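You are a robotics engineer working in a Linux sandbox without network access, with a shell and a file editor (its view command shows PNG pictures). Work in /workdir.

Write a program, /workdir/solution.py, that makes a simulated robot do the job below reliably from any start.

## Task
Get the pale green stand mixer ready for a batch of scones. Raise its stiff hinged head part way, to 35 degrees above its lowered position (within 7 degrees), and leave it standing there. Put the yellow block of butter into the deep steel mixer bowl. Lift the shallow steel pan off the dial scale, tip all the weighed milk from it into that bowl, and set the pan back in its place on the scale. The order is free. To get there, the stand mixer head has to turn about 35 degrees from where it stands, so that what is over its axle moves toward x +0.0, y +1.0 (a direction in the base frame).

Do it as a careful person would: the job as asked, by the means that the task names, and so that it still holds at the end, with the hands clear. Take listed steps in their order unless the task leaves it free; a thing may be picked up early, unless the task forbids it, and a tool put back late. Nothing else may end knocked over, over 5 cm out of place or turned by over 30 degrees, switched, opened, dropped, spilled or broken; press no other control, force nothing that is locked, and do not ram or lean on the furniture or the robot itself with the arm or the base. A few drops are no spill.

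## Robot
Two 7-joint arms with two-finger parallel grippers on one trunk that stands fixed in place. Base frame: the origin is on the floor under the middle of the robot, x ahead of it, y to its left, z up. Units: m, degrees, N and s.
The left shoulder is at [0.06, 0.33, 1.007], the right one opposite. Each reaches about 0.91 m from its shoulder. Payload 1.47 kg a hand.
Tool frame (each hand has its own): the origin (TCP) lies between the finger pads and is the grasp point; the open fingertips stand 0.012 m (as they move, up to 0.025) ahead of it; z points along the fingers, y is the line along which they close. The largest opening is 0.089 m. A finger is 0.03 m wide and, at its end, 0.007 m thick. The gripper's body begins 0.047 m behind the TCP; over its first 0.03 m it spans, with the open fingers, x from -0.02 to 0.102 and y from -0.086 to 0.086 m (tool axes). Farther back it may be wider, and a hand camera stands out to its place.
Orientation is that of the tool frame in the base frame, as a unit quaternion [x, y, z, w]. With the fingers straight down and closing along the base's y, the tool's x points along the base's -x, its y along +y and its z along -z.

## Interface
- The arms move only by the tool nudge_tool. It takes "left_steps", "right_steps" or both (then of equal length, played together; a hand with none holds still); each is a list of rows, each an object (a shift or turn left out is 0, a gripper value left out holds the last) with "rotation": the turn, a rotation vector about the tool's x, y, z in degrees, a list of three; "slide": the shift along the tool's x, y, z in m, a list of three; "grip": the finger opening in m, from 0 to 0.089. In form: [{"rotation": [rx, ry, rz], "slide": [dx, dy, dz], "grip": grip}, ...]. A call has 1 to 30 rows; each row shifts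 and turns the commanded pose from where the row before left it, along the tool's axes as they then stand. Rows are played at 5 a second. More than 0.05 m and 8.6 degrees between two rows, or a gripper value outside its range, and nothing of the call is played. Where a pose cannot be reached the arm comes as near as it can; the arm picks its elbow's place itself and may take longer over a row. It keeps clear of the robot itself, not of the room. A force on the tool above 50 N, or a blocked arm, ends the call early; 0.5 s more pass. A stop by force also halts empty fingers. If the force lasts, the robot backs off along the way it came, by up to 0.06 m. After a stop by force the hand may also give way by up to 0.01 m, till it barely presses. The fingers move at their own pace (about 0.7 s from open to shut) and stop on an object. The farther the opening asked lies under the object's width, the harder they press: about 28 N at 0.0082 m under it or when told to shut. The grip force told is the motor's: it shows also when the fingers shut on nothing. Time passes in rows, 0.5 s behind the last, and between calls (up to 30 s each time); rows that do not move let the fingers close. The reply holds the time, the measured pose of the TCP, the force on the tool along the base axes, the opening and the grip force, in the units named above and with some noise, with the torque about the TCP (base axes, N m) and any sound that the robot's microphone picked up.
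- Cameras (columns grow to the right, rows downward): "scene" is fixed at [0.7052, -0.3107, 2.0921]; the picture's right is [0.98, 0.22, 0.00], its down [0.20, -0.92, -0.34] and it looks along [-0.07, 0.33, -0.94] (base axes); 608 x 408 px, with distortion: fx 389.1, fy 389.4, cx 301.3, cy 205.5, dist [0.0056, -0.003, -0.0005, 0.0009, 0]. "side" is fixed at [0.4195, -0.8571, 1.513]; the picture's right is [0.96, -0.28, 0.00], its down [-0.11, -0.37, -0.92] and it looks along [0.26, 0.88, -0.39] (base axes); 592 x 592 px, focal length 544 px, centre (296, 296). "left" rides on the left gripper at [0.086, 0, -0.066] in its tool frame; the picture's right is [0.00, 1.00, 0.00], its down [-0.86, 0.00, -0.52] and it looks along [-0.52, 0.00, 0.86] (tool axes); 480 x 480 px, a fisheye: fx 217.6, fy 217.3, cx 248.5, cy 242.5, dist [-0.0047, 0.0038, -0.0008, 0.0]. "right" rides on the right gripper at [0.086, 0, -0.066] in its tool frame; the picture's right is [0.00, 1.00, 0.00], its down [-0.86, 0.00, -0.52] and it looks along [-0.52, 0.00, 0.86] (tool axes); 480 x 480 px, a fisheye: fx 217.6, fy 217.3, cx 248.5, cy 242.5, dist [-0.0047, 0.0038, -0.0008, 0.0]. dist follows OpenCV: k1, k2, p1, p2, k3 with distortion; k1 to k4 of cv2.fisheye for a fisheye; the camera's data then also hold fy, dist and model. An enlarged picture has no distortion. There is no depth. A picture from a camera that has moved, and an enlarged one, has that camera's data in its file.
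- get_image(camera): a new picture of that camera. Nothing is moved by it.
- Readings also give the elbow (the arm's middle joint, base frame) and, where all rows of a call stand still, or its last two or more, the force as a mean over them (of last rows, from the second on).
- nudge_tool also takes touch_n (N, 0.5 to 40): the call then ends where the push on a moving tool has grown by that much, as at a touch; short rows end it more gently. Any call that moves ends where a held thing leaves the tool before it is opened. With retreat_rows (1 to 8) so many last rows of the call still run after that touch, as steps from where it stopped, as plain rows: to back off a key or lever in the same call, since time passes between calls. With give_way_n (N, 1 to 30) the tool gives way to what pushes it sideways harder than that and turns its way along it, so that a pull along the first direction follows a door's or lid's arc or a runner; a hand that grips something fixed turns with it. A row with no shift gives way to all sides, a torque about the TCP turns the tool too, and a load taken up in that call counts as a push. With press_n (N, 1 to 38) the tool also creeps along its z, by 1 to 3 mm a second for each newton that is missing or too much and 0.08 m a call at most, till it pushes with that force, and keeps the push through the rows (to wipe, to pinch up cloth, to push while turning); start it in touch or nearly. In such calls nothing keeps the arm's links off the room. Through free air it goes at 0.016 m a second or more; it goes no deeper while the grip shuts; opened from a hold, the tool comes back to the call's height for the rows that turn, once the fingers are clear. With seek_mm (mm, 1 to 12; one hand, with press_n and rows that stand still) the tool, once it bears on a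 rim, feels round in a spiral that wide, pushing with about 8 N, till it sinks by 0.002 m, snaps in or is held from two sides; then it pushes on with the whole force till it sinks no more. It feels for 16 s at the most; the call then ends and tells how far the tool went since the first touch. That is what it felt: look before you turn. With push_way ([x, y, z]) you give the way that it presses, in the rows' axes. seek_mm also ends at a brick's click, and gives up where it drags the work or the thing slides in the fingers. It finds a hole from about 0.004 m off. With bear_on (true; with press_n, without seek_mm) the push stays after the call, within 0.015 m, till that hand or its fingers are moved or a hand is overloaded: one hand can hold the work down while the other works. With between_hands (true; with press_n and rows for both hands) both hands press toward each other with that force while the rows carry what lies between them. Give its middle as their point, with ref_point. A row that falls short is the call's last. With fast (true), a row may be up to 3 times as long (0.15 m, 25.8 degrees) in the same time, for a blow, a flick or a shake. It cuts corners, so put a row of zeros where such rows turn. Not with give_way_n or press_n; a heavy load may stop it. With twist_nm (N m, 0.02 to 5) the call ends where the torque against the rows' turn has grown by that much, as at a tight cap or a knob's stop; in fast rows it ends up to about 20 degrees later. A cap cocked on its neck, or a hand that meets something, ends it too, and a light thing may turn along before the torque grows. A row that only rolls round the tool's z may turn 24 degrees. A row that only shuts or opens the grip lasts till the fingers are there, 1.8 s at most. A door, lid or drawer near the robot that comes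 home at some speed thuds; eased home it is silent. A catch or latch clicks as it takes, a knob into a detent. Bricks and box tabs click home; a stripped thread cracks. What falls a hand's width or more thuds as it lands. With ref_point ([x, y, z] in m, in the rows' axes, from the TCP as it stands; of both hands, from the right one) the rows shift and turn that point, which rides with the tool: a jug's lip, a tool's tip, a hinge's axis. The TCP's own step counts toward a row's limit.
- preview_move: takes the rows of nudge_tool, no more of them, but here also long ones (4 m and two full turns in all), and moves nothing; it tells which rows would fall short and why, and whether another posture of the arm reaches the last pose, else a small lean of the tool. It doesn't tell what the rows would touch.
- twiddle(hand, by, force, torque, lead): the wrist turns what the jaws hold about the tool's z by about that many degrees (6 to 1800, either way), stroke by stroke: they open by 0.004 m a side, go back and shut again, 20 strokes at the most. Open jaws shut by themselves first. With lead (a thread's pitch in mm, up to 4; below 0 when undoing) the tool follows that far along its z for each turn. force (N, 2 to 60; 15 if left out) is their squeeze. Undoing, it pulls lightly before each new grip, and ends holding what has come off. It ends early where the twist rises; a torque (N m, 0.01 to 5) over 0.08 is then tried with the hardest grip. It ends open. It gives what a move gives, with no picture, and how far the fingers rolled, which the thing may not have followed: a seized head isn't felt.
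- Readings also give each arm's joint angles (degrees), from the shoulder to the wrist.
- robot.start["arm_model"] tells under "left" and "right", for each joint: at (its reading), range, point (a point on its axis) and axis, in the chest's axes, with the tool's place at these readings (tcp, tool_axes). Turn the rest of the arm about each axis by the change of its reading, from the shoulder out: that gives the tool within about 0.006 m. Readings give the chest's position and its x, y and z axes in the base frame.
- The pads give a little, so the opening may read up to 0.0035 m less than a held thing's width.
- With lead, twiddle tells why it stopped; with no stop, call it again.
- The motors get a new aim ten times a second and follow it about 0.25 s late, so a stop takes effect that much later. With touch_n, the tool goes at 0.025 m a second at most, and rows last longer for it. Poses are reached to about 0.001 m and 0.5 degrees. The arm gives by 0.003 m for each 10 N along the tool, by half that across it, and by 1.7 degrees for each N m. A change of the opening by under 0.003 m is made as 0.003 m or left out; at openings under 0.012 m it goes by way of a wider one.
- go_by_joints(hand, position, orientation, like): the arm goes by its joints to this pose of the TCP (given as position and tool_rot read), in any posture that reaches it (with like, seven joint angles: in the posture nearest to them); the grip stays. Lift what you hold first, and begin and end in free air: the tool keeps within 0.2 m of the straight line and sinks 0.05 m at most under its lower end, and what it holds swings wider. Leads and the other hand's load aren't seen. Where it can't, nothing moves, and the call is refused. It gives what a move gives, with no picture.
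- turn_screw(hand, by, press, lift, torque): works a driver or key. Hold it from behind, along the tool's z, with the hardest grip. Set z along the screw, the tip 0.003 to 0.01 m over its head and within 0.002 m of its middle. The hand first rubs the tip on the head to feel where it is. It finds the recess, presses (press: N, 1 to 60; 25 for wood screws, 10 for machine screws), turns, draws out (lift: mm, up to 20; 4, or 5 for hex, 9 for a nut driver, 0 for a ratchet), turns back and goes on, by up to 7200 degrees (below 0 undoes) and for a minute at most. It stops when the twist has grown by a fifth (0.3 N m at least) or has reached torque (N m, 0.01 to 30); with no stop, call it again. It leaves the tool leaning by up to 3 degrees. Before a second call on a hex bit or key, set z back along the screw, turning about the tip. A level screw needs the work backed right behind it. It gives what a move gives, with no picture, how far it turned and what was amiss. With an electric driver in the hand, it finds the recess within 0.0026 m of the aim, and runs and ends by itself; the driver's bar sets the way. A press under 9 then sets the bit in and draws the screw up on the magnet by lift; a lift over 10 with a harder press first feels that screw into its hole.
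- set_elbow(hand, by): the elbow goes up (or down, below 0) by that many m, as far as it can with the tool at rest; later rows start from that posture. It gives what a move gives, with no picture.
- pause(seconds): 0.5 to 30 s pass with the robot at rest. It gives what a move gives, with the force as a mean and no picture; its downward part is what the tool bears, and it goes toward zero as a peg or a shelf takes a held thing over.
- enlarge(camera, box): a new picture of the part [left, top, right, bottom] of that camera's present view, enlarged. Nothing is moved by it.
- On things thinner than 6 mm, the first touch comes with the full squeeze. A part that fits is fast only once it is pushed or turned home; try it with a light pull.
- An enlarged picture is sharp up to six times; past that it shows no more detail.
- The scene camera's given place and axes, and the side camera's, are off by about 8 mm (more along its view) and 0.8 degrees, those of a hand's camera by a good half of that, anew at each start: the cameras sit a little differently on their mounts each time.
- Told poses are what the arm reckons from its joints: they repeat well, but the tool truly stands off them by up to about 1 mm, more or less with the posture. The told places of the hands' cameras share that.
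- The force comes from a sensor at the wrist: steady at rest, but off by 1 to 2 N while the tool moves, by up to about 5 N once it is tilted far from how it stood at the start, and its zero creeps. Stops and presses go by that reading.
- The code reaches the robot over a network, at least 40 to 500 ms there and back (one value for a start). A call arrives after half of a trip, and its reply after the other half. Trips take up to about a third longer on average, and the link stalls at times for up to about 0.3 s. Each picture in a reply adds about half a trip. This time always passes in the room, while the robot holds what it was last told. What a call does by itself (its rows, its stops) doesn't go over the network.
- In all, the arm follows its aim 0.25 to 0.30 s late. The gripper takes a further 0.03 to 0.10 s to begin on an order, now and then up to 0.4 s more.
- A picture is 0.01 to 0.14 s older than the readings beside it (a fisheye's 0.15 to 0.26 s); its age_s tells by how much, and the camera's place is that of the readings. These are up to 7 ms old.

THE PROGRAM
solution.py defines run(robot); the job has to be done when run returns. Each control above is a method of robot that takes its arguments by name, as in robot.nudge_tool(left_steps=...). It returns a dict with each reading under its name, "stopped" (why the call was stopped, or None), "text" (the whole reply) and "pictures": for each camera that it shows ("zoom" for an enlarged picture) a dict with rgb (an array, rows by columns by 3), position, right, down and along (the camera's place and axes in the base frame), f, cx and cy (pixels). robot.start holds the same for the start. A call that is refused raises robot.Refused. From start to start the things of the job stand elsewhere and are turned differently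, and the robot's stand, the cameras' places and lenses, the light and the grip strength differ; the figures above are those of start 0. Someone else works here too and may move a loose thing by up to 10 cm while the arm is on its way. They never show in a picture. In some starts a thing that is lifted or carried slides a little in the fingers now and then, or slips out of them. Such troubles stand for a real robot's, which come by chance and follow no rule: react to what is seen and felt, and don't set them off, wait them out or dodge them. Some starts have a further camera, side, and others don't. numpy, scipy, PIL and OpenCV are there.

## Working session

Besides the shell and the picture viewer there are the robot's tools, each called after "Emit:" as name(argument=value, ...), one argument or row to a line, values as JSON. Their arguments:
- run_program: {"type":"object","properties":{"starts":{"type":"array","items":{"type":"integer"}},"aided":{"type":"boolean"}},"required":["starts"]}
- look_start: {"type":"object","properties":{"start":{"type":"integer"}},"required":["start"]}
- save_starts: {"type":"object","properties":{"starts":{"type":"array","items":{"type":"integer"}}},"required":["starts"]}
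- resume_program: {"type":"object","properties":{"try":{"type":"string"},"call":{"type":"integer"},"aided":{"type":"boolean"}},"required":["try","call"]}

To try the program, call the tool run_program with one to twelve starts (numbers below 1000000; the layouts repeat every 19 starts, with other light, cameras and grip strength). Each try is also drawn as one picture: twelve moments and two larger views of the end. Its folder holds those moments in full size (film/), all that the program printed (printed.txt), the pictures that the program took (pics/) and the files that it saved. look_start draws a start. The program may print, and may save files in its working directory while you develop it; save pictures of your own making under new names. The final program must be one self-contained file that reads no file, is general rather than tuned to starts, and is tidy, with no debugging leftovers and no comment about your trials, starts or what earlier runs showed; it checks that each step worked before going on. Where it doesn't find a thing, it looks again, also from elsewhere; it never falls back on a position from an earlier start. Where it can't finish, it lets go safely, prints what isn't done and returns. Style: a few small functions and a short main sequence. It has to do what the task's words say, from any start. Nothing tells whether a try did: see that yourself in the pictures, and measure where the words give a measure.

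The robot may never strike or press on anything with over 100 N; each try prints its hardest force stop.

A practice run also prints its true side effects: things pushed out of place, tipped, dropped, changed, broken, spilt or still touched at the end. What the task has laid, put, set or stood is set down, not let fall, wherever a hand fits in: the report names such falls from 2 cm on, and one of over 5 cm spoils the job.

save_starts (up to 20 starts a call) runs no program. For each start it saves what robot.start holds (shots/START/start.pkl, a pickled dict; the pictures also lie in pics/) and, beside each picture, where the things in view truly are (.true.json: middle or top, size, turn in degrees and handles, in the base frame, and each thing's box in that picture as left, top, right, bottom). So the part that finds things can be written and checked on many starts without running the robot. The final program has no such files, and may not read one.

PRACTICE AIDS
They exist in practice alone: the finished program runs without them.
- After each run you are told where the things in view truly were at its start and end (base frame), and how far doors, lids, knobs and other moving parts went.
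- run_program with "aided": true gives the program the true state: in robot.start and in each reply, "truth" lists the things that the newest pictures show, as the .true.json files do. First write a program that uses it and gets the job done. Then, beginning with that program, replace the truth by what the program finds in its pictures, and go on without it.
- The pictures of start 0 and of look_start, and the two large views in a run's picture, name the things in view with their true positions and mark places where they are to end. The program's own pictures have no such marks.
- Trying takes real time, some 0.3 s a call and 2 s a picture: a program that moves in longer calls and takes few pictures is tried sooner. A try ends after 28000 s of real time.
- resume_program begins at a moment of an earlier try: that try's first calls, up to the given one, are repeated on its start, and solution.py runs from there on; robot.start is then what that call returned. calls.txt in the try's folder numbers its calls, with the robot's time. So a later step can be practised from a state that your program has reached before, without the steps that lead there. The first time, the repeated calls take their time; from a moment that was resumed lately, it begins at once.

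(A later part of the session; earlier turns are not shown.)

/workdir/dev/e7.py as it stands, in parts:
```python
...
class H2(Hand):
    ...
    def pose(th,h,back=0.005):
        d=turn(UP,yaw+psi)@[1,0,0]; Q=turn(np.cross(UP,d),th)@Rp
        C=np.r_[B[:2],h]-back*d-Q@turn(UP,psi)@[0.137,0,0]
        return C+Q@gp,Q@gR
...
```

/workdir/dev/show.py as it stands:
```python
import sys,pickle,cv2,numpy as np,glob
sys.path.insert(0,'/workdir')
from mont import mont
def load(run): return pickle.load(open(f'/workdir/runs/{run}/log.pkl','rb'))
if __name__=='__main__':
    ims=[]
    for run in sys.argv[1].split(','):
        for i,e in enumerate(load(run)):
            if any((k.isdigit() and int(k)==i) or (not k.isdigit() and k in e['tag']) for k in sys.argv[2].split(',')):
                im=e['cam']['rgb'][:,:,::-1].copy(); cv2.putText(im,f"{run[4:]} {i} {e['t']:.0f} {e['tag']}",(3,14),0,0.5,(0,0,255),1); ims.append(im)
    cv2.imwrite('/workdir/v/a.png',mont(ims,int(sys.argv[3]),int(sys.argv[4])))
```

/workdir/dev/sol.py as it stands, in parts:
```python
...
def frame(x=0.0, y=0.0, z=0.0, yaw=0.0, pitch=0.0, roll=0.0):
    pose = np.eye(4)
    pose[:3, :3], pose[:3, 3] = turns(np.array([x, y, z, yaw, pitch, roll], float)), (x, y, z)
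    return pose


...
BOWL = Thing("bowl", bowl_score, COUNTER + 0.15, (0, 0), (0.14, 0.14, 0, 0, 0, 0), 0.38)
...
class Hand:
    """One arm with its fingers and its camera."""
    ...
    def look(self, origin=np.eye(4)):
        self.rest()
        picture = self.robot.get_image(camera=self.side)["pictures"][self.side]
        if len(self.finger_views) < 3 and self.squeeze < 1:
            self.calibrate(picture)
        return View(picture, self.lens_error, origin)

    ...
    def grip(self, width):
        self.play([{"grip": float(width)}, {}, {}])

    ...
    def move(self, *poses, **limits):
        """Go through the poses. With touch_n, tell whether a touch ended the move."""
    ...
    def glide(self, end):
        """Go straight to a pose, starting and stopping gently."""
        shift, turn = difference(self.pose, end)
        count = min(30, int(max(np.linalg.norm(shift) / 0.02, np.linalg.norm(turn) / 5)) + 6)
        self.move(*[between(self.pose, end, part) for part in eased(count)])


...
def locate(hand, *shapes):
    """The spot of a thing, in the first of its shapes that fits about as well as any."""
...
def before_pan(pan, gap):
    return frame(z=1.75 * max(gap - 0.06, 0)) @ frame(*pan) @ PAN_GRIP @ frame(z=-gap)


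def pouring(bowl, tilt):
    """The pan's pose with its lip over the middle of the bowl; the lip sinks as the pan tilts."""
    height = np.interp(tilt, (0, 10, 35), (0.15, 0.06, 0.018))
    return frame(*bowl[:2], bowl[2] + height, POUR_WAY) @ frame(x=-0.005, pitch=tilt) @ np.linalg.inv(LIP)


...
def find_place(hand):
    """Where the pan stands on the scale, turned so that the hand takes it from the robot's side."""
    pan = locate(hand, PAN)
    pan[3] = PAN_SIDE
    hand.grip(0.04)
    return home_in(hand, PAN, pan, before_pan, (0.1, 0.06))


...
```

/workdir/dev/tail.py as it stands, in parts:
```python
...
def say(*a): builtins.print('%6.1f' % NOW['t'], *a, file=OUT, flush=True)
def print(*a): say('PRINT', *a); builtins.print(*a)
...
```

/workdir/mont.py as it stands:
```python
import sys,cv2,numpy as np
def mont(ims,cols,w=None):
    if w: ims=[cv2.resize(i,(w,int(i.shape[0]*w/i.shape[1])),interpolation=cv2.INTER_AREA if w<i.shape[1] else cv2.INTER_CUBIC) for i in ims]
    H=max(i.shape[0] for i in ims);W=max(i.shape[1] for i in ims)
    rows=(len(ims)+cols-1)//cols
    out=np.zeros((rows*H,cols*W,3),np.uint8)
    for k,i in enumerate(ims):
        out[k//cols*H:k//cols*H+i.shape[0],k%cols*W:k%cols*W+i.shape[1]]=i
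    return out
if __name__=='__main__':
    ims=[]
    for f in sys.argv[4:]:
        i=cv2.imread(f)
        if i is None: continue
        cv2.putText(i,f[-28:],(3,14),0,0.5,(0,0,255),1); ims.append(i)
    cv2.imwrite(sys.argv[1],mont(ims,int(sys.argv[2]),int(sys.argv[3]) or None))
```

View /workdir/v/a.png

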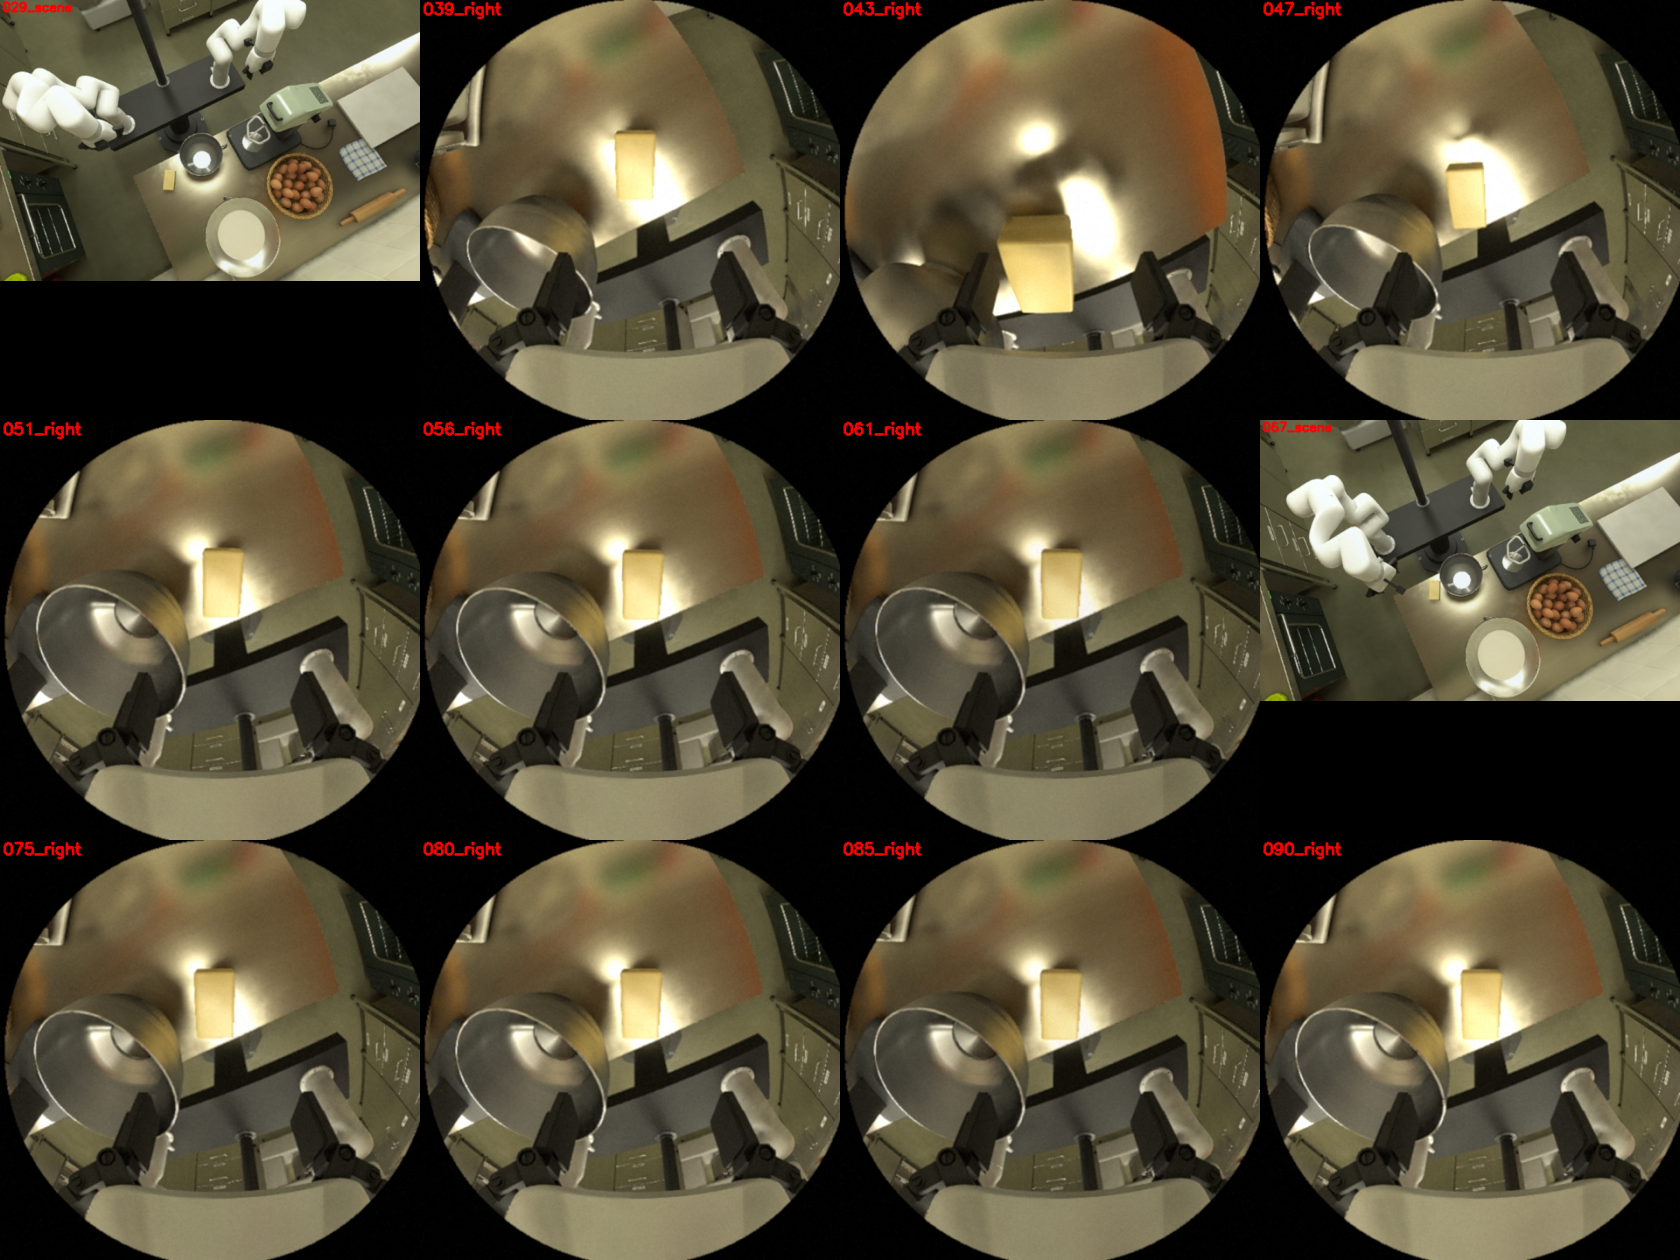

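```bash
cd /workdir; python3 dev/show.py 034_start35 trial,run 6 330 2>&1 | tail -2; grep EXP runs/034_start35/out.txt | cut -c1-200; grep -h "butter world" runs/*/out.txt | cut -c1-140 | head -60
```

```text
    H=max(i.shape[0] for i in ims);W=max(i.shape[1] for i in ims)
ValueError: max() iterable argument is empty
  29.8 EXP pitch 44 s -12: w 6.3 6.3 F [-0.1, 0.2, 1.3] yaw -180.0 -180.0 tilt 1 [-1.  0.  0.] [0.872, -0.038, 1.147]
  45.5 EXP pitch 42 s -8: w 6.3 6.3 F [1.6, 1.0, 2.3] yaw -180.0 180.0 tilt 0 [-2. -0. -2.] [0.87, -0.038, 1.147]
  61.0 EXP pitch 40 s -4: w 6.3 6.3 F [0.8, 0.3, 2.8] yaw -180.0 -180.0 tilt 1 [-2. -1. -4.] [0.869, -0.038, 1.147]
  75.5 EXP pitch 38 s 0: w 6.0 6.0 F [0.4, 0.2, 3.1] yaw 180.0 180.0 tilt 2 [-3.  0. -5.] [0.868, -0.039, 1.147]
  91.7 EXP pitch 37 s 4: w 5.7 6.3 F [1.2, 0.1, 2.7] yaw 179.0 179.0 tilt 5 [ -3.  -0. -12.] [0.866, -0.04, 1.147]
 107.3 EXP pitch 37 s 8: w 6.0 5.1 F [-0.3, 0.0, 5.2] yaw 180.0 180.0 tilt 5 [ -2.   0. -12.] [0.863, -0.041, 1.147]
 122.0 EXP pitch 37 s 12: w 7.2 5.1 F [1.5, 0.4, 5.0] yaw 179.0 179.0 tilt 6 [ -2.   0. -15.] [0.86, -0.041, 1.147]
 136.4 EXP pitch 37 s 16: w 9.3 6.3 F [1.5, 0.4, 4.6] yaw 179.0 179.0 tilt 7 [ -3.   0. -16.] [0.857, -0.041, 1.148]
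  ** t 55.9 butter world [ 0.726 -0.314  0.918] -> [0.542 0.024 0.942] yaw 36.0 tilt 7 tcp [0.5281 0.0137 0.9509]
  ** t 57.7 butter world [ 0.717 -0.384  0.918] -> [ 0.517 -0.091  0.942] yaw -152.0 tilt 7 tcp [ 0.5036 -0.0979  0.9575]
  ** t 46.4 butter world [ 0.355 -0.104  0.918] -> [ 0.356 -0.104  1.111] yaw -78.0 tilt 1 tcp [ 0.359  -0.1191  1.1198]
  ** t 50.3 butter world [ 0.356 -0.104  1.111] -> [0.536 0.078 1.149] yaw -139.0 tilt 3 tcp [0.5216 0.0664 1.1599]
  ** t 52.1 butter world [0.536 0.078 1.149] -> [0.535 0.077 1.086] yaw -139.0 tilt 6 tcp [0.5212 0.0663 1.0995]
  ** t 53.4 butter world [0.535 0.077 1.086] -> [0.533 0.077 1.006] yaw -139.0 tilt 9 tcp [0.5204 0.0662 1.0204]
  ** t 57.0 butter world [0.533 0.077 1.006] -> [0.533 0.076 0.941] yaw -139.0 tilt 8 tcp [0.5208 0.0665 0.9552]
  ** t 47.6 butter world [ 0.516 -0.324  0.918] -> [ 0.487 -0.091  1.103] yaw -153.0 tilt 79 tcp [ 0.5028 -0.0789  1.1602]
  ** t 49.4 butter world [ 0.487 -0.091  1.103] -> [ 0.471 -0.014  1.04 ] yaw -142.0 tilt 65 tcp [ 0.4785 -0.007   1.1001]
  ** t 51.0 butter world [ 0.471 -0.014  1.04 ] -> [ 0.47  -0.014  0.96 ] yaw -142.0 tilt 67 tcp [ 0.4788 -0.0071  1.02  ]
  ** t 53.6 butter world [ 0.471 -0.013  0.959] -> [ 0.462 -0.02   0.957] yaw -142.0 tilt 55 tcp [ 0.4783 -0.0065  1.0189]
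  ** t 47.6 butter world [ 0.496 -0.194  0.918] -> [ 0.497 -0.195  1.111] yaw -161.0 tilt 0 tcp [ 0.4823 -0.1999  1.1194]
  ** t 51.8 butter world [ 0.497 -0.195  1.111] -> [0.52  0.019 1.154] yaw -143.0 tilt 2 tcp [0.508  0.0094 1.1616]
  ** t 53.9 butter world [0.52  0.019 1.154] -> [0.522 0.02  1.091] yaw -143.0 tilt 1 tcp [0.5092 0.011  1.0995]
  ** t 55.3 butter world [0.522 0.02  1.091] -> [0.521 0.019 1.013] yaw -143.0 tilt 0 tcp [0.509  0.0101 1.0214]
  ** t 59.2 butter world [0.521 0.019 1.013] -> [0.522 0.02  0.942] yaw -143.0 tilt 7 tcp [0.5094 0.01   0.9508]
  ** t 47.9 butter world [ 0.519 -0.215  0.918] -> [ 0.519 -0.215  1.112] yaw 149.0 tilt 0 tcp [ 0.5062 -0.2071  1.1193]
  ** t 52.5 butter world [ 0.519 -0.215  1.112] -> [ 0.492 -0.029  1.153] yaw -145.0 tilt 0 tcp [ 0.4801 -0.0375  1.1606]
  ** t 56.1 butter world [ 0.492 -0.029  1.153] -> [ 0.493 -0.028  1.012] yaw -145.0 tilt 0 tcp [ 0.481  -0.037   1.0199]
  ** t 59.9 butter world [ 0.493 -0.028  1.012] -> [ 0.494 -0.027  0.941] yaw -145.0 tilt 6 tcp [ 0.4809 -0.0367  0.9501]
  ** t 48.3 butter world [ 0.492 -0.324  0.918] -> [ 0.492 -0.323  1.112] yaw 10.0 tilt 0 tcp [ 0.4777 -0.3256  1.1197]
  ** t 52.6 butter world [ 0.492 -0.323  1.112] -> [ 0.575 -0.083  1.152] yaw 25.0 tilt 2 tcp [ 0.5614 -0.0898  1.1595]
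  ** t 54.7 butter world [ 0.575 -0.083  1.152] -> [ 0.575 -0.083  1.093] yaw 26.0 tilt 0 tcp [ 0.5618 -0.0894  1.1005]
  ** t 56.4 butter world [ 0.575 -0.083  1.093] -> [ 0.575 -0.083  1.013] yaw 26.0 tilt 0 tcp [ 0.562  -0.0895  1.0212]
  ** t 60.3 butter world [ 0.575 -0.083  1.013] -> [ 0.576 -0.082  0.941] yaw 26.0 tilt 7 tcp [ 0.5616 -0.0892  0.9505]
  ** t 44.0 butter world [ 0.445 -0.27   0.918] -> [ 0.445 -0.269  1.111] yaw 70.0 tilt 2 tcp [ 0.4394 -0.2839  1.1202]
  ** t 48.1 butter world [ 0.445 -0.269  1.111] -> [ 0.51  -0.019  1.15 ] yaw 35.0 tilt 4 tcp [ 0.4961 -0.0292  1.1611]
  ** t 50.0 butter world [ 0.51  -0.019  1.15 ] -> [ 0.511 -0.018  1.088] yaw 35.0 tilt 5 tcp [ 0.4971 -0.0284  1.0996]
  ** t 51.5 butter world [ 0.511 -0.018  1.088] -> [ 0.511 -0.02   1.007] yaw 34.0 tilt 7 tcp [ 0.4965 -0.029   1.0196]
  ** t 55.3 butter world [ 0.511 -0.02   1.007] -> [ 0.51  -0.019  0.942] yaw 34.0 tilt 7 tcp [ 0.4967 -0.028   0.9534]
  ** t 45.2 butter world [ 0.718 -0.283  0.918] -> [ 0.516 -0.157  1.129] yaw -159.0 tilt 27 tcp [ 0.5011 -0.1623  1.1591]
  ** t 47.0 butter world [ 0.516 -0.157  1.129] -> [ 0.482 -0.104  1.049] yaw -151.0 tilt 55 tcp [ 0.4756 -0.1072  1.0997]
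  ** t 48.1 butter world [ 0.482 -0.104  1.049] -> [ 0.479 -0.108  0.963] yaw -152.0 tilt 62 tcp [ 0.4761 -0.109   1.0214]
  ** t 49.5 butter world [ 0.479 -0.108  0.963] -> [ 0.477 -0.108  0.955] yaw -152.0 tilt 64 tcp [ 0.4764 -0.1085  1.0107]
  ** t 50.6 butter world [ 0.477 -0.108  0.955] -> [ 0.437 -0.13   0.918] yaw -152.0 tilt 0 tcp [ 0.4765 -0.1086  1.012 ]
  26.8   ** butter world [ 0.516 -0.324  0.918] -> [ 0.545 -0.365  0.918] yaw -128.0 tilt 0 tcp [ 0.505 -0.333  0.966]
  76.2   ** butter world [ 0.544 -0.364  0.918] -> [ 0.545 -0.365  0.922] yaw -128.0 tilt 4 tcp [ 0.537 -0.374  0.94 ]
  23.5   ** butter world [ 0.496 -0.195  0.918] -> [ 0.483 -0.261  0.918] yaw -163.0 tilt 0 tcp [ 0.482 -0.199  0.966]
  25.6   ** butter world [ 0.516 -0.324  0.918] -> [ 0.566 -0.351  0.918] yaw -131.0 tilt 0 tcp [ 0.503 -0.333  0.966]
  27.1   ** butter world [ 0.516 -0.324  0.918] -> [ 0.553 -0.359  0.918] yaw -132.0 tilt 0 tcp [ 0.508 -0.33   0.966]
  24.3   ** butter world [ 0.519 -0.215  0.918] -> [ 0.467 -0.285  0.918] yaw 150.0 tilt 0 tcp [ 0.514 -0.21   0.966]
  26.0   ** butter world [ 0.722 -0.304  0.918] -> [ 0.794 -0.29   0.918] yaw 41.0 tilt 0 tcp [ 0.713 -0.309  0.966]
  69.9   ** butter world [ 0.356 -0.104  0.918] -> [ 0.409 -0.131  0.918] yaw -76.0 tilt 0 tcp [ 0.359 -0.114  0.966]
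  86.4   ** butter world [ 0.726 -0.314  0.918] -> [ 0.821 -0.318  0.918] yaw 33.0 tilt 0 tcp [ 0.722 -0.316  0.967]
 168.5   ** butter world [ 0.536 -0.24   0.95 ] -> [ 0.583 -0.264  0.957] yaw 154.0 tilt 90 tcp [ 0.547 -0.264  1.01 ]
 171.7   ** butter world [ 0.583 -0.264  0.957] -> [ 0.561 -0.254  0.95 ] yaw -26.0 tilt 90 tcp [ 0.533 -0.257  1.15 ]
 170.1   ** butter world [ 0.534 -0.257  0.95 ] -> [ 0.614 -0.303  0.95 ] yaw 151.0 tilt 90 tcp [ 0.578 -0.281  1.01 ]
```

View /workdir/v/a.png

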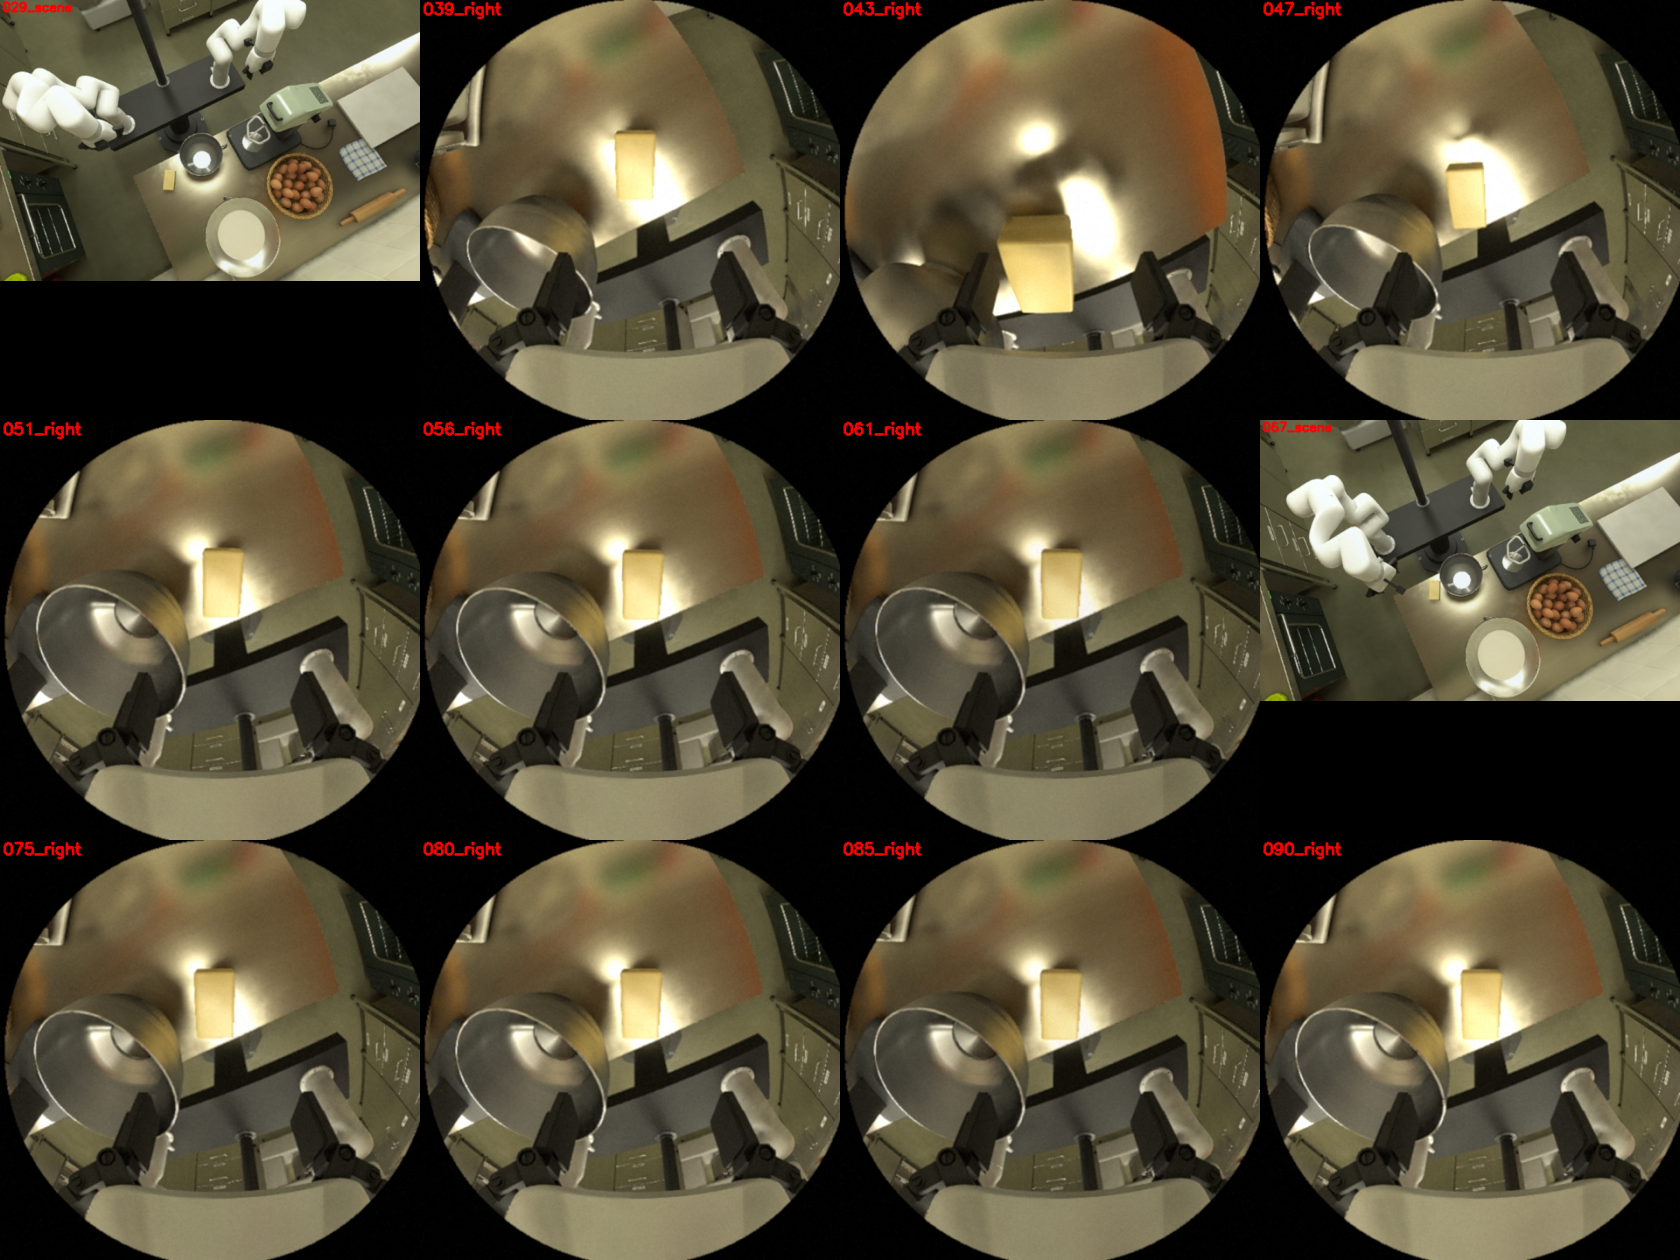

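```bash
cd /workdir; python3 dev/show.py 034_start35 4,6,8,10,12,14,16,18 4 420 2>&1 | tail -2; python3 -c "
import pickle
for i,e in enumerate(pickle.load(open('runs/034_start35/log.pkl','rb'))): print(i,e['t'],e['tag'],e['r']['right_width'])"; ls runs/034_start35/film
```

```text
0 0.0 views<locate<find_place 0.0888
1 9.9 home_in<find_place 0.0399
2 16.4 home_in<find_place 0.0405
3 18.2  0.0405
4 29.8  0.0063
5 34.1  0.0348
6 45.5  0.0063
7 50.8  0.0351
8 61.0  0.0063
9 65.2  0.0351
10 75.5  0.006
11 80.4  0.0348
12 91.7  0.0063
13 97.0  0.0348
14 107.3  0.0051
15 111.7  0.0348
16 122.0  0.0051
17 126.2  0.0348
18 136.4  0.0063
00_0s.png
01_9s.png
02_22s.png
03_39s.png
04_51s.png
05_61s.png
06_73s.png
07_86s.png
08_97s.png
09_116s.png
10_128s.png
11_142s.png
```

View /workdir/v/a.png

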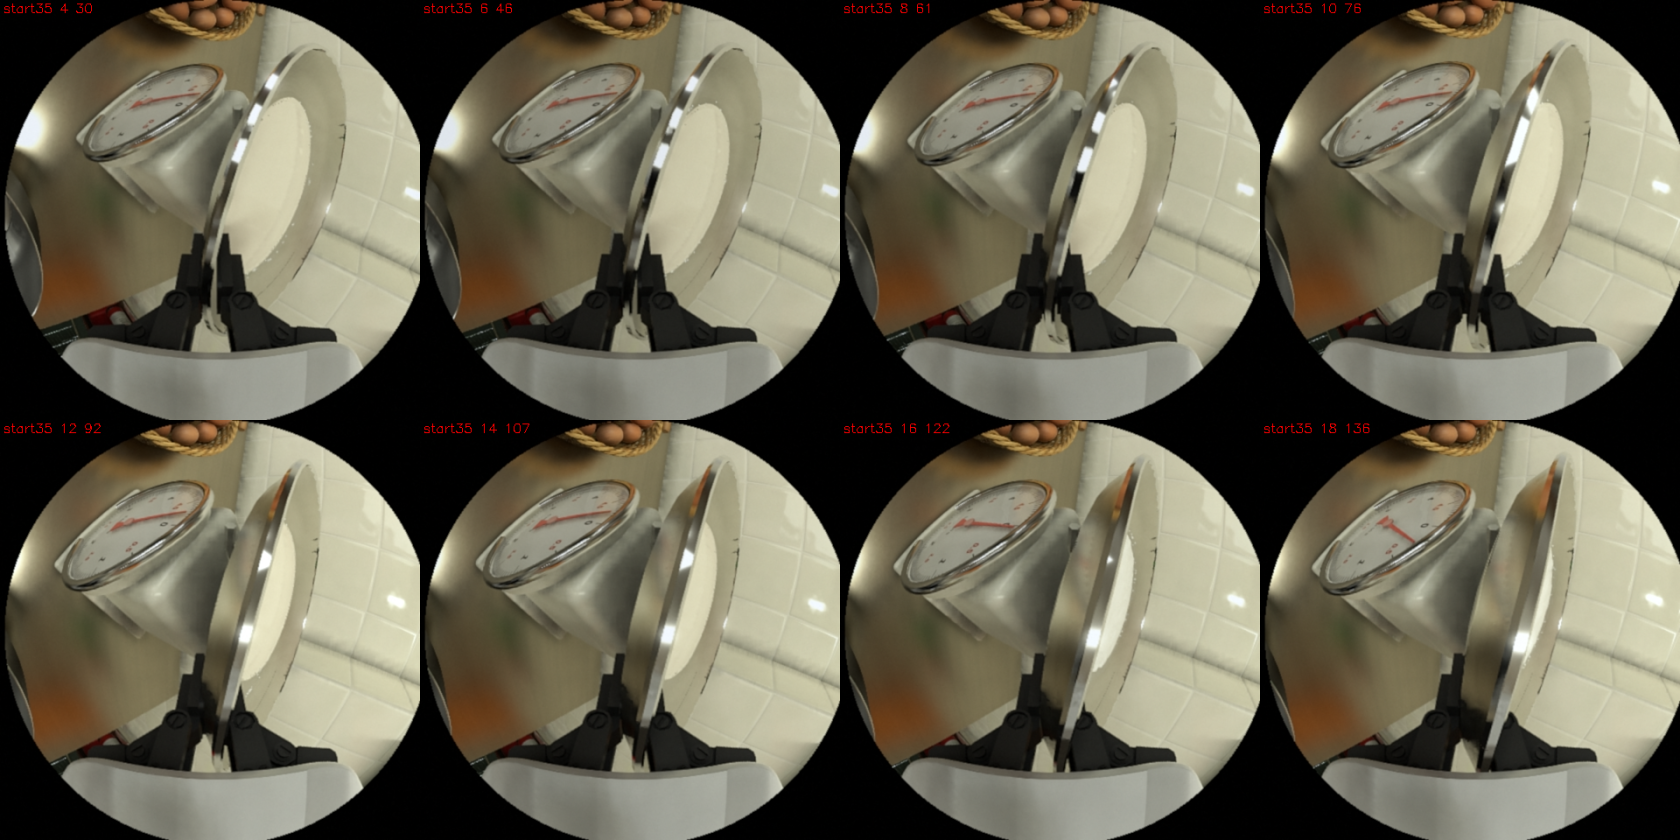

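```bash
cd /workdir; cat > dev/x8.py <<'E'
def run(robot):
    global PAN_GRIP
    hand = Hand(robot, "right")
    place = find_place(hand)
    bowl = locate(hand, BOWL)
    PAN_GRIP = NEW_GRIP
    def inhand():
        hand.look(); t = NOW['truth']['scale pan']
        return (np.array(t['centre']) - hand.pose[:3, 3]) @ hand.pose[:3, :3] * 1e3, t['tilt'], hand.width * 1e3, hand.load
    for k in range(4):
        t = NOW['truth']['scale pan']; here = np.r_[t['centre'][:2], 1.168, (t['yaw'] + 13 + 360) % 360 - 180, 0, 0]
        hand.glide(before_pan(here, 0.06)); 
        if hand.move(before_pan(here, 0), touch_n=3): say('EXP touched')
        for width in (0.025, 0.018, 0.013, 0): hand.grip(width)
        say('EXP take w %.1f' % (hand.width * 1e3), NOW['r']['right_contact_force'])
        hand.glide(frame(z=0.04) @ hand.pose); a = inhand(); say('EXP   lift', a[0].round(0), '%d %.1f %.1f' % a[1:])
        for j in range(4):
            hand.glide((frame(0.05, 0.03, 0.13) @ pouring(bowl, 0) if j % 2 == 0 else frame(z=.04) @ frame(*place)) @ PAN_GRIP)
            b = inhand()
            if np.linalg.norm(b[0] - a[0]) > 2.5 or abs(b[3] - a[3]) > .25: say('EXP   SLIDE', j, b[0].round(0), '%d %.1f %.1f' % b[1:]); a = b
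            if not hand.holding: return
        hand.move(frame(z=-0.012) @ frame(*place) @ PAN_GRIP, touch_n=3); hand.grip(0.04); hand.glide(hand.pose @ frame(z=-0.06)); hand.look()
        say('EXP needle', NOW['truth'].get('dial scale needle', {}).get('now'))
E
(cat dev/sol.py; echo "NEW_GRIP = frame(-0.1189, 0, -0.0208, pitch=32) @ frame(yaw=90, roll=90) @ frame(z=0.010)"; cat dev/x8.py dev/tail.py) > solution.py
```

```text
(no output)
```

Emit:
run_program(
  starts=[1,113,115,123],
  aided=true,
)

```text
start 1: the program ran to its end; ended at 212 s after 113 calls; force stops 0; side effects: none; picture: runs/035_start1/film.png
truly, at the start (base frame, m): stand mixer head middle [0.544, 0.28, 1.186], turned to -0.0 degrees (shut 0.0, open 50.0); butter middle [0.717, -0.385, 0.918], turned -159.0 degrees; mixer bowl middle [0.505, -0.087, 0.975], turned 179.0 degrees; scale pan middle [0.872, -0.088, 1.147], turned -180.0 degrees; stand mixer speed dial middle [0.617, 0.355, 1.189], turned to 0.0 degrees (shut 0.0, open 120.0); stand mixer beater middle [0.545, 0.2, 1.032], turned to 0.0 degrees (shut 0.0, open 180.0); stand mixer middle [0.545, 0.27, 1.013], turned 0.0 degrees
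truly, at the end (base frame, m): stand mixer head middle [0.544, 0.28, 1.186], turned to -0.0 degrees (shut 0.0, open 50.0); butter middle [0.717, -0.385, 0.918], turned -159.0 degrees; mixer bowl middle [0.505, -0.087, 0.975], turned 179.0 degrees; scale pan middle [0.869, -0.09, 1.147], turned 180.0 degrees; dial scale cradle middle [0.872, -0.088, 1.12], slid to 0.0004 (shut -0.002, open 0.016); dial scale needle middle [0.791, -0.008, 1.007], turned to 8.9 degrees (shut -60.0, open 380.0); dial scale middle [0.851, -0.067, 0.998], turned -135.0 degrees; stand mixer speed dial middle [0.617, 0.355, 1.189], turned to 0.0 degrees (shut 0.0, open 120.0); stand mixer beater middle [0.545, 0.2, 1.032], turned to 0.0 degrees (shut 0.0, open 180.0); stand mixer middle [0.545, 0.27, 1.013], turned 0.0 degrees; egg middle [0.78, 0.174, 0.995], turned 139.0 degrees; egg middle [0.816, 0.17, 0.965], turned -173.0 degrees; egg middle [0.763, 0.202, 0.966], turned -166.0 degrees; egg middle [0.841, 0.203, 0.988], turned -17.0 degrees; egg middle [0.876, 0.179, 0.965], turned -143.0 degrees; egg middle [0.81, 0.23, 0.966], turned -129.0 degrees
truly, parts that move: stand mixer head turns from 0 (shut) to 50 (open) degrees: -0 at the start, -0 to -0 on the way, -0 at the end; stand mixer speed dial turns from 0 (shut) to 120 (open) degrees: 0 at the start, 0 to 0 on the way, 0 at the end; stand mixer beater turns from 0 (shut) to 180 (open) degrees: 0 at the start, 0 to 0 on the way, 0 at the end; dial scale cradle slides from -2 (shut) to 16 (open) mm: 0.4 at the start, -0.7 to 1.4 on the way, 0.4 at the end; dial scale needle turns from -60 (shut) to 380 (open) degrees: 9 at the start, -16 to 33.8 on the way, 8.9 at the end

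start 113: the program ran to its end; ended at 250 s after 115 calls; force stops 0; side effects: none; picture: runs/035_start113/film.png
truly, at the start (base frame, m): stand mixer head middle [0.544, 0.33, 1.186], turned to -0.0 degrees (shut 0.0, open 50.0); butter middle [0.519, -0.215, 0.918], turned 149.0 degrees; mixer bowl middle [0.501, -0.005, 0.975], turned 85.0 degrees; scale pan middle [0.872, -0.038, 1.147], turned -180.0 degrees; stand mixer speed dial middle [0.617, 0.405, 1.189], turned to 0.0 degrees (shut 0.0, open 120.0); stand mixer beater middle [0.545, 0.25, 1.032], turned to 0.0 degrees (shut 0.0, open 180.0); stand mixer middle [0.545, 0.32, 1.013], turned 0.0 degrees
truly, at the end (base frame, m): stand mixer head middle [0.544, 0.33, 1.186], turned to -0.0 degrees (shut 0.0, open 50.0); butter middle [0.519, -0.215, 0.918], turned 149.0 degrees; mixer bowl middle [0.501, -0.005, 0.975], turned 85.0 degrees; scale pan middle [0.871, -0.038, 1.147], turned -180.0 degrees; dial scale cradle middle [0.872, -0.038, 1.12], slid to 0.0004 (shut -0.002, open 0.016); dial scale needle middle [0.791, 0.042, 1.007], turned to 8.9 degrees (shut -60.0, open 380.0); dial scale middle [0.851, -0.017, 0.998], turned -135.0 degrees; stand mixer speed dial middle [0.617, 0.405, 1.189], turned to 0.0 degrees (shut 0.0, open 120.0); stand mixer beater middle [0.545, 0.25, 1.032], turned to 0.0 degrees (shut 0.0, open 180.0); stand mixer middle [0.545, 0.32, 1.013], turned 0.0 degrees; egg middle [0.78, 0.224, 0.995], turned 139.0 degrees; egg middle [0.816, 0.22, 0.965], turned -173.0 degrees; egg middle [0.763, 0.252, 0.966], turned -166.0 degrees; egg middle [0.841, 0.253, 0.988], turned -17.0 degrees; egg middle [0.876, 0.229, 0.965], turned -143.0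 degrees; egg middle [0.81, 0.28, 0.966], turned -129.0 degrees
truly, parts that move: stand mixer head turns from 0 (shut) to 50 (open) degrees: -0 at the start, -0 to -0 on the way, -0 at the end; stand mixer speed dial turns from 0 (shut) to 120 (open) degrees: 0 at the start, 0 to 0 on the way, 0 at the end; stand mixer beater turns from 0 (shut) to 180 (open) degrees: 0 at the start, 0 to 0 on the way, 0 at the end; dial scale cradle slides from -2 (shut) to 16 (open) mm: 0.4 at the start, -0.7 to 1.2 on the way, 0.4 at the end; dial scale needle turns from -60 (shut) to 380 (open) degrees: 9 at the start, -16 to 28.5 on the way, 8.9 at the end

start 115: the program ran to its end; ended at 214 s after 113 calls; force stops 0; side effects: none; picture: runs/035_start115/film.png
truly, at the start (base frame, m): stand mixer head middle [0.544, 0.28, 1.186], turned to -0.0 degrees (shut 0.0, open 50.0); butter middle [0.717, -0.385, 0.918], turned -159.0 degrees; mixer bowl middle [0.505, -0.087, 0.975], turned 179.0 degrees; scale pan middle [0.872, -0.088, 1.147], turned -180.0 degrees; stand mixer speed dial middle [0.617, 0.355, 1.189], turned to 0.0 degrees (shut 0.0, open 120.0); stand mixer beater middle [0.545, 0.2, 1.032], turned to 0.0 degrees (shut 0.0, open 180.0); stand mixer middle [0.545, 0.27, 1.013], turned 0.0 degrees
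truly, at the end (base frame, m): stand mixer head middle [0.544, 0.28, 1.186], turned to -0.0 degrees (shut 0.0, open 50.0); butter middle [0.717, -0.385, 0.918], turned -159.0 degrees; mixer bowl middle [0.505, -0.087, 0.975], turned 179.0 degrees; scale pan middle [0.871, -0.089, 1.147], turned 180.0 degrees; dial scale cradle middle [0.872, -0.088, 1.12], slid to 0.0004 (shut -0.002, open 0.016); dial scale needle middle [0.791, -0.008, 1.007], turned to 8.9 degrees (shut -60.0, open 380.0); dial scale middle [0.851, -0.067, 0.998], turned -135.0 degrees; stand mixer speed dial middle [0.617, 0.355, 1.189], turned to 0.0 degrees (shut 0.0, open 120.0); stand mixer beater middle [0.545, 0.2, 1.032], turned to 0.0 degrees (shut 0.0, open 180.0); stand mixer middle [0.545, 0.27, 1.013], turned 0.0 degrees; egg middle [0.78, 0.174, 0.995], turned 139.0 degrees; egg middle [0.816, 0.17, 0.965], turned -173.0 degrees; egg middle [0.763, 0.202, 0.966], turned -166.0 degrees; egg middle [0.841, 0.203, 0.988], turned -17.0 degrees; egg middle [0.876, 0.179, 0.965], turned -143.0 degrees; egg middle [0.81, 0.23, 0.966], turned -129.0 degrees
truly, parts that move: stand mixer head turns from 0 (shut) to 50 (open) degrees: -0 at the start, -0 to -0 on the way, -0 at the end; stand mixer speed dial turns from 0 (shut) to 120 (open) degrees: 0 at the start, 0 to 0 on the way, 0 at the end; stand mixer beater turns from 0 (shut) to 180 (open) degrees: 0 at the start, 0 to 0 on the way, 0 at the end; dial scale cradle slides from -2 (shut) to 16 (open) mm: 0.4 at the start, -0.7 to 1.2 on the way, 0.4 at the end; dial scale needle turns from -60 (shut) to 380 (open) degrees: 9 at the start, -16 to 29.7 on the way, 8.9 at the end

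start 123: the program ran to its end; ended at 223 s after 118 calls; force stops 0; side effects: none; picture: runs/035_start123/film.png
truly, at the start (base frame, m): stand mixer head middle [0.544, 0.33, 1.186], turned to -0.0 degrees (shut 0.0, open 50.0); butter middle [0.571, -0.317, 0.918], turned 83.0 degrees; mixer bowl middle [0.539, -0.064, 0.975], turned -46.0 degrees; scale pan middle [0.872, -0.038, 1.147], turned -180.0 degrees; stand mixer speed dial middle [0.617, 0.405, 1.189], turned to 0.0 degrees (shut 0.0, open 120.0); stand mixer beater middle [0.545, 0.25, 1.032], turned to 0.0 degrees (shut 0.0, open 180.0); stand mixer middle [0.545, 0.32, 1.013], turned 0.0 degrees
truly, at the end (base frame, m): stand mixer head middle [0.544, 0.33, 1.186], turned to -0.0 degrees (shut 0.0, open 50.0); butter middle [0.571, -0.317, 0.918], turned 83.0 degrees; mixer bowl middle [0.539, -0.064, 0.975], turned -46.0 degrees; scale pan middle [0.869, -0.041, 1.147], turned 180.0 degrees; dial scale cradle middle [0.872, -0.038, 1.12], slid to 0.0004 (shut -0.002, open 0.016); dial scale needle middle [0.791, 0.042, 1.007], turned to 9.0 degrees (shut -60.0, open 380.0); dial scale middle [0.851, -0.017, 0.998], turned -135.0 degrees; stand mixer speed dial middle [0.617, 0.405, 1.189], turned to 0.0 degrees (shut 0.0, open 120.0); stand mixer beater middle [0.545, 0.25, 1.032], turned to 0.0 degrees (shut 0.0, open 180.0); stand mixer middle [0.545, 0.32, 1.013], turned 0.0 degrees; egg middle [0.78, 0.224, 0.995], turned 139.0 degrees; egg middle [0.816, 0.22, 0.965], turned -173.0 degrees; egg middle [0.763, 0.252, 0.966], turned -166.0 degrees; egg middle [0.841, 0.253, 0.988], turned -17.0 degrees; egg middle [0.876, 0.229, 0.965], turned -143.0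 degrees; egg middle [0.81, 0.28, 0.966], turned -129.0 degrees
truly, parts that move: stand mixer head turns from 0 (shut) to 50 (open) degrees: -0 at the start, -0 to -0 on the way, -0 at the end; stand mixer speed dial turns from 0 (shut) to 120 (open) degrees: 0 at the start, 0 to 0 on the way, 0 at the end; stand mixer beater turns from 0 (shut) to 180 (open) degrees: 0 at the start, 0 to 0 on the way, 0 at the end; dial scale cradle slides from -2 (shut) to 16 (open) mm: 0.4 at the start, -0.7 to 1.2 on the way, 0.4 at the end; dial scale needle turns from -60 (shut) to 380 (open) degrees: 9 at the start, -16 to 29.2 on the way, 9 at the end
```

```bash
cd /workdir; for d in runs/035_*; do echo == $d; grep -E "EXP|TROUBLE|SHORT|sound" $d/out.txt | cut -c1-120; done
```

```text
== runs/035_start1
  28.8 EXP take w 5.3 [0.5, 0.6, 3.0]
  32.2 EXP   lift [ 0. 57. 92.] 1 5.3 3.2
  66.2 EXP needle 8.9
  77.4 EXP take w 5.6 [1.9, 1.0, 3.4]
  80.9 EXP   lift [ 2. 57. 92.] 1 5.6 3.2
  87.5 EXP   SLIDE 0 [ 2. 58. 94.] 1 5.6 3.2
 115.1 EXP needle 8.9
 126.1 EXP take w 5.3 [2.2, 0.7, 3.2]
 129.2 EXP   lift [ 2. 57. 92.] 1 5.3 3.4
 135.8 EXP   SLIDE 0 [ 1. 58. 94.] 1 5.6 3.3
 163.3 EXP needle 8.9
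 174.1 EXP take w 5.3 [1.1, 1.0, 3.6]
 177.5 EXP   lift [-1. 57. 92.] 1 5.3 3.2
 211.8 EXP needle 8.9
== runs/035_start113
  43.3 EXP take w 5.2 [0.7, 0.7, 2.2]
  46.8 EXP   lift [-1. 59. 91.] 1 5.2 3.7
  86.2 EXP needle 8.9
  98.7 EXP take w 5.2 [0.5, 0.5, 2.2]
 102.3 EXP   lift [ 0. 59. 91.] 1 5.2 3.7
 109.6 EXP   SLIDE 0 [ 0. 58. 91.] 0 5.2 3.4
 124.1 EXP   SLIDE 2 [ 0. 59. 91.] 1 5.2 3.8
 132.2 EXP   SLIDE 3 [-0. 58. 91.] 0 5.2 3.5
 142.0 EXP needle 8.9
 154.3 EXP take w 5.2 [-0.1, 0.3, 2.4]
 157.9 EXP   lift [-1. 59. 91.] 0 5.2 3.7
 179.8 EXP   SLIDE 2 [-1. 59. 91.] 1 5.2 3.1
 187.4 EXP   SLIDE 3 [-0. 59. 91.] 0 5.2 3.7
 196.0 EXP needle 9.0
 208.1 EXP take w 5.2 [-0.5, 1.2, 2.3]
 211.7 EXP   lift [ 1. 58. 92.] 1 5.2 3.9
 219.1 EXP   SLIDE 0 [ 1. 59. 91.] 0 5.2 2.9
 226.6 EXP   SLIDE 1 [ 1. 59. 91.] 0 5.2 3.9
 233.9 EXP   SLIDE 2 [ 1. 59. 91.] 1 5.2 3.6
 250.0 EXP needle 8.9
== runs/035_start115
  28.9 EXP take w 5.3 [1.2, 0.5, 2.6]
  33.0 EXP   lift [-0. 59. 94.] 0 5.6 3.5
  68.1 EXP needle 8.9
  79.0 EXP take w 5.3 [0.7, 0.4, 2.4]
  82.4 EXP   lift [-0. 59. 92.] 1 5.3 3.9
  95.7 EXP   SLIDE 1 [-1. 59. 92.] 1 5.3 3.4
 102.3 EXP   SLIDE 2 [-0. 59. 92.] 1 5.3 3.8
 108.9 EXP   SLIDE 3 [ 0. 58. 92.] 0 5.3 3.5
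 116.9 EXP needle 8.9
 127.9 EXP take w 5.3 [0.7, 0.7, 2.4]
 131.1 EXP   lift [ 0. 59. 91.] 1 5.3 3.8
 137.7 EXP   SLIDE 0 [-0. 58. 94.] 0 5.6 3.6
 165.6 EXP needle 8.9
 176.3 EXP take w 5.3 [0.7, 0.0, 2.4]
 179.7 EXP   lift [ 0. 58. 91.] 1 5.3 3.8
 193.3 EXP   SLIDE 1 [ 1. 58. 92.] 1 5.3 3.5
 214.2 EXP needle 8.9
== runs/035_start123
  44.0 EXP take w 5.7 [1.0, 0.3, 2.8]
  47.5 EXP   lift [ 0. 58. 92.] 1 5.7 3.0
  66.6 EXP   SLIDE 2 [ 0. 58. 91.] 1 5.3 3.3
  80.8 EXP needle 8.9
  91.3 EXP take w 5.3 [0.9, 0.4, 2.7]
  94.7 EXP   lift [-1. 58. 92.] 1 5.3 3.3
 128.2 EXP needle 8.9
 138.9 EXP take w 5.3 [0.1, 0.6, 2.9]
 142.0 EXP   lift [ 1. 59. 92.] 1 5.3 3.2
 175.2 EXP needle 8.9
 186.0 EXP take w 5.3 [0.8, 0.3, 2.6]
 189.1 EXP   lift [-1. 59. 91.] 1 5.3 3.1
 202.2 EXP   SLIDE 1 [-3. 60. 89.] 0 5.3 3.1
 208.5 EXP   SLIDE 2 [-1. 58. 91.] 1 5.3 3.3
 214.9 EXP   SLIDE 3 [-2. 61. 89.] 1 5.3 3.3
 222.8 EXP needle 9.0
```

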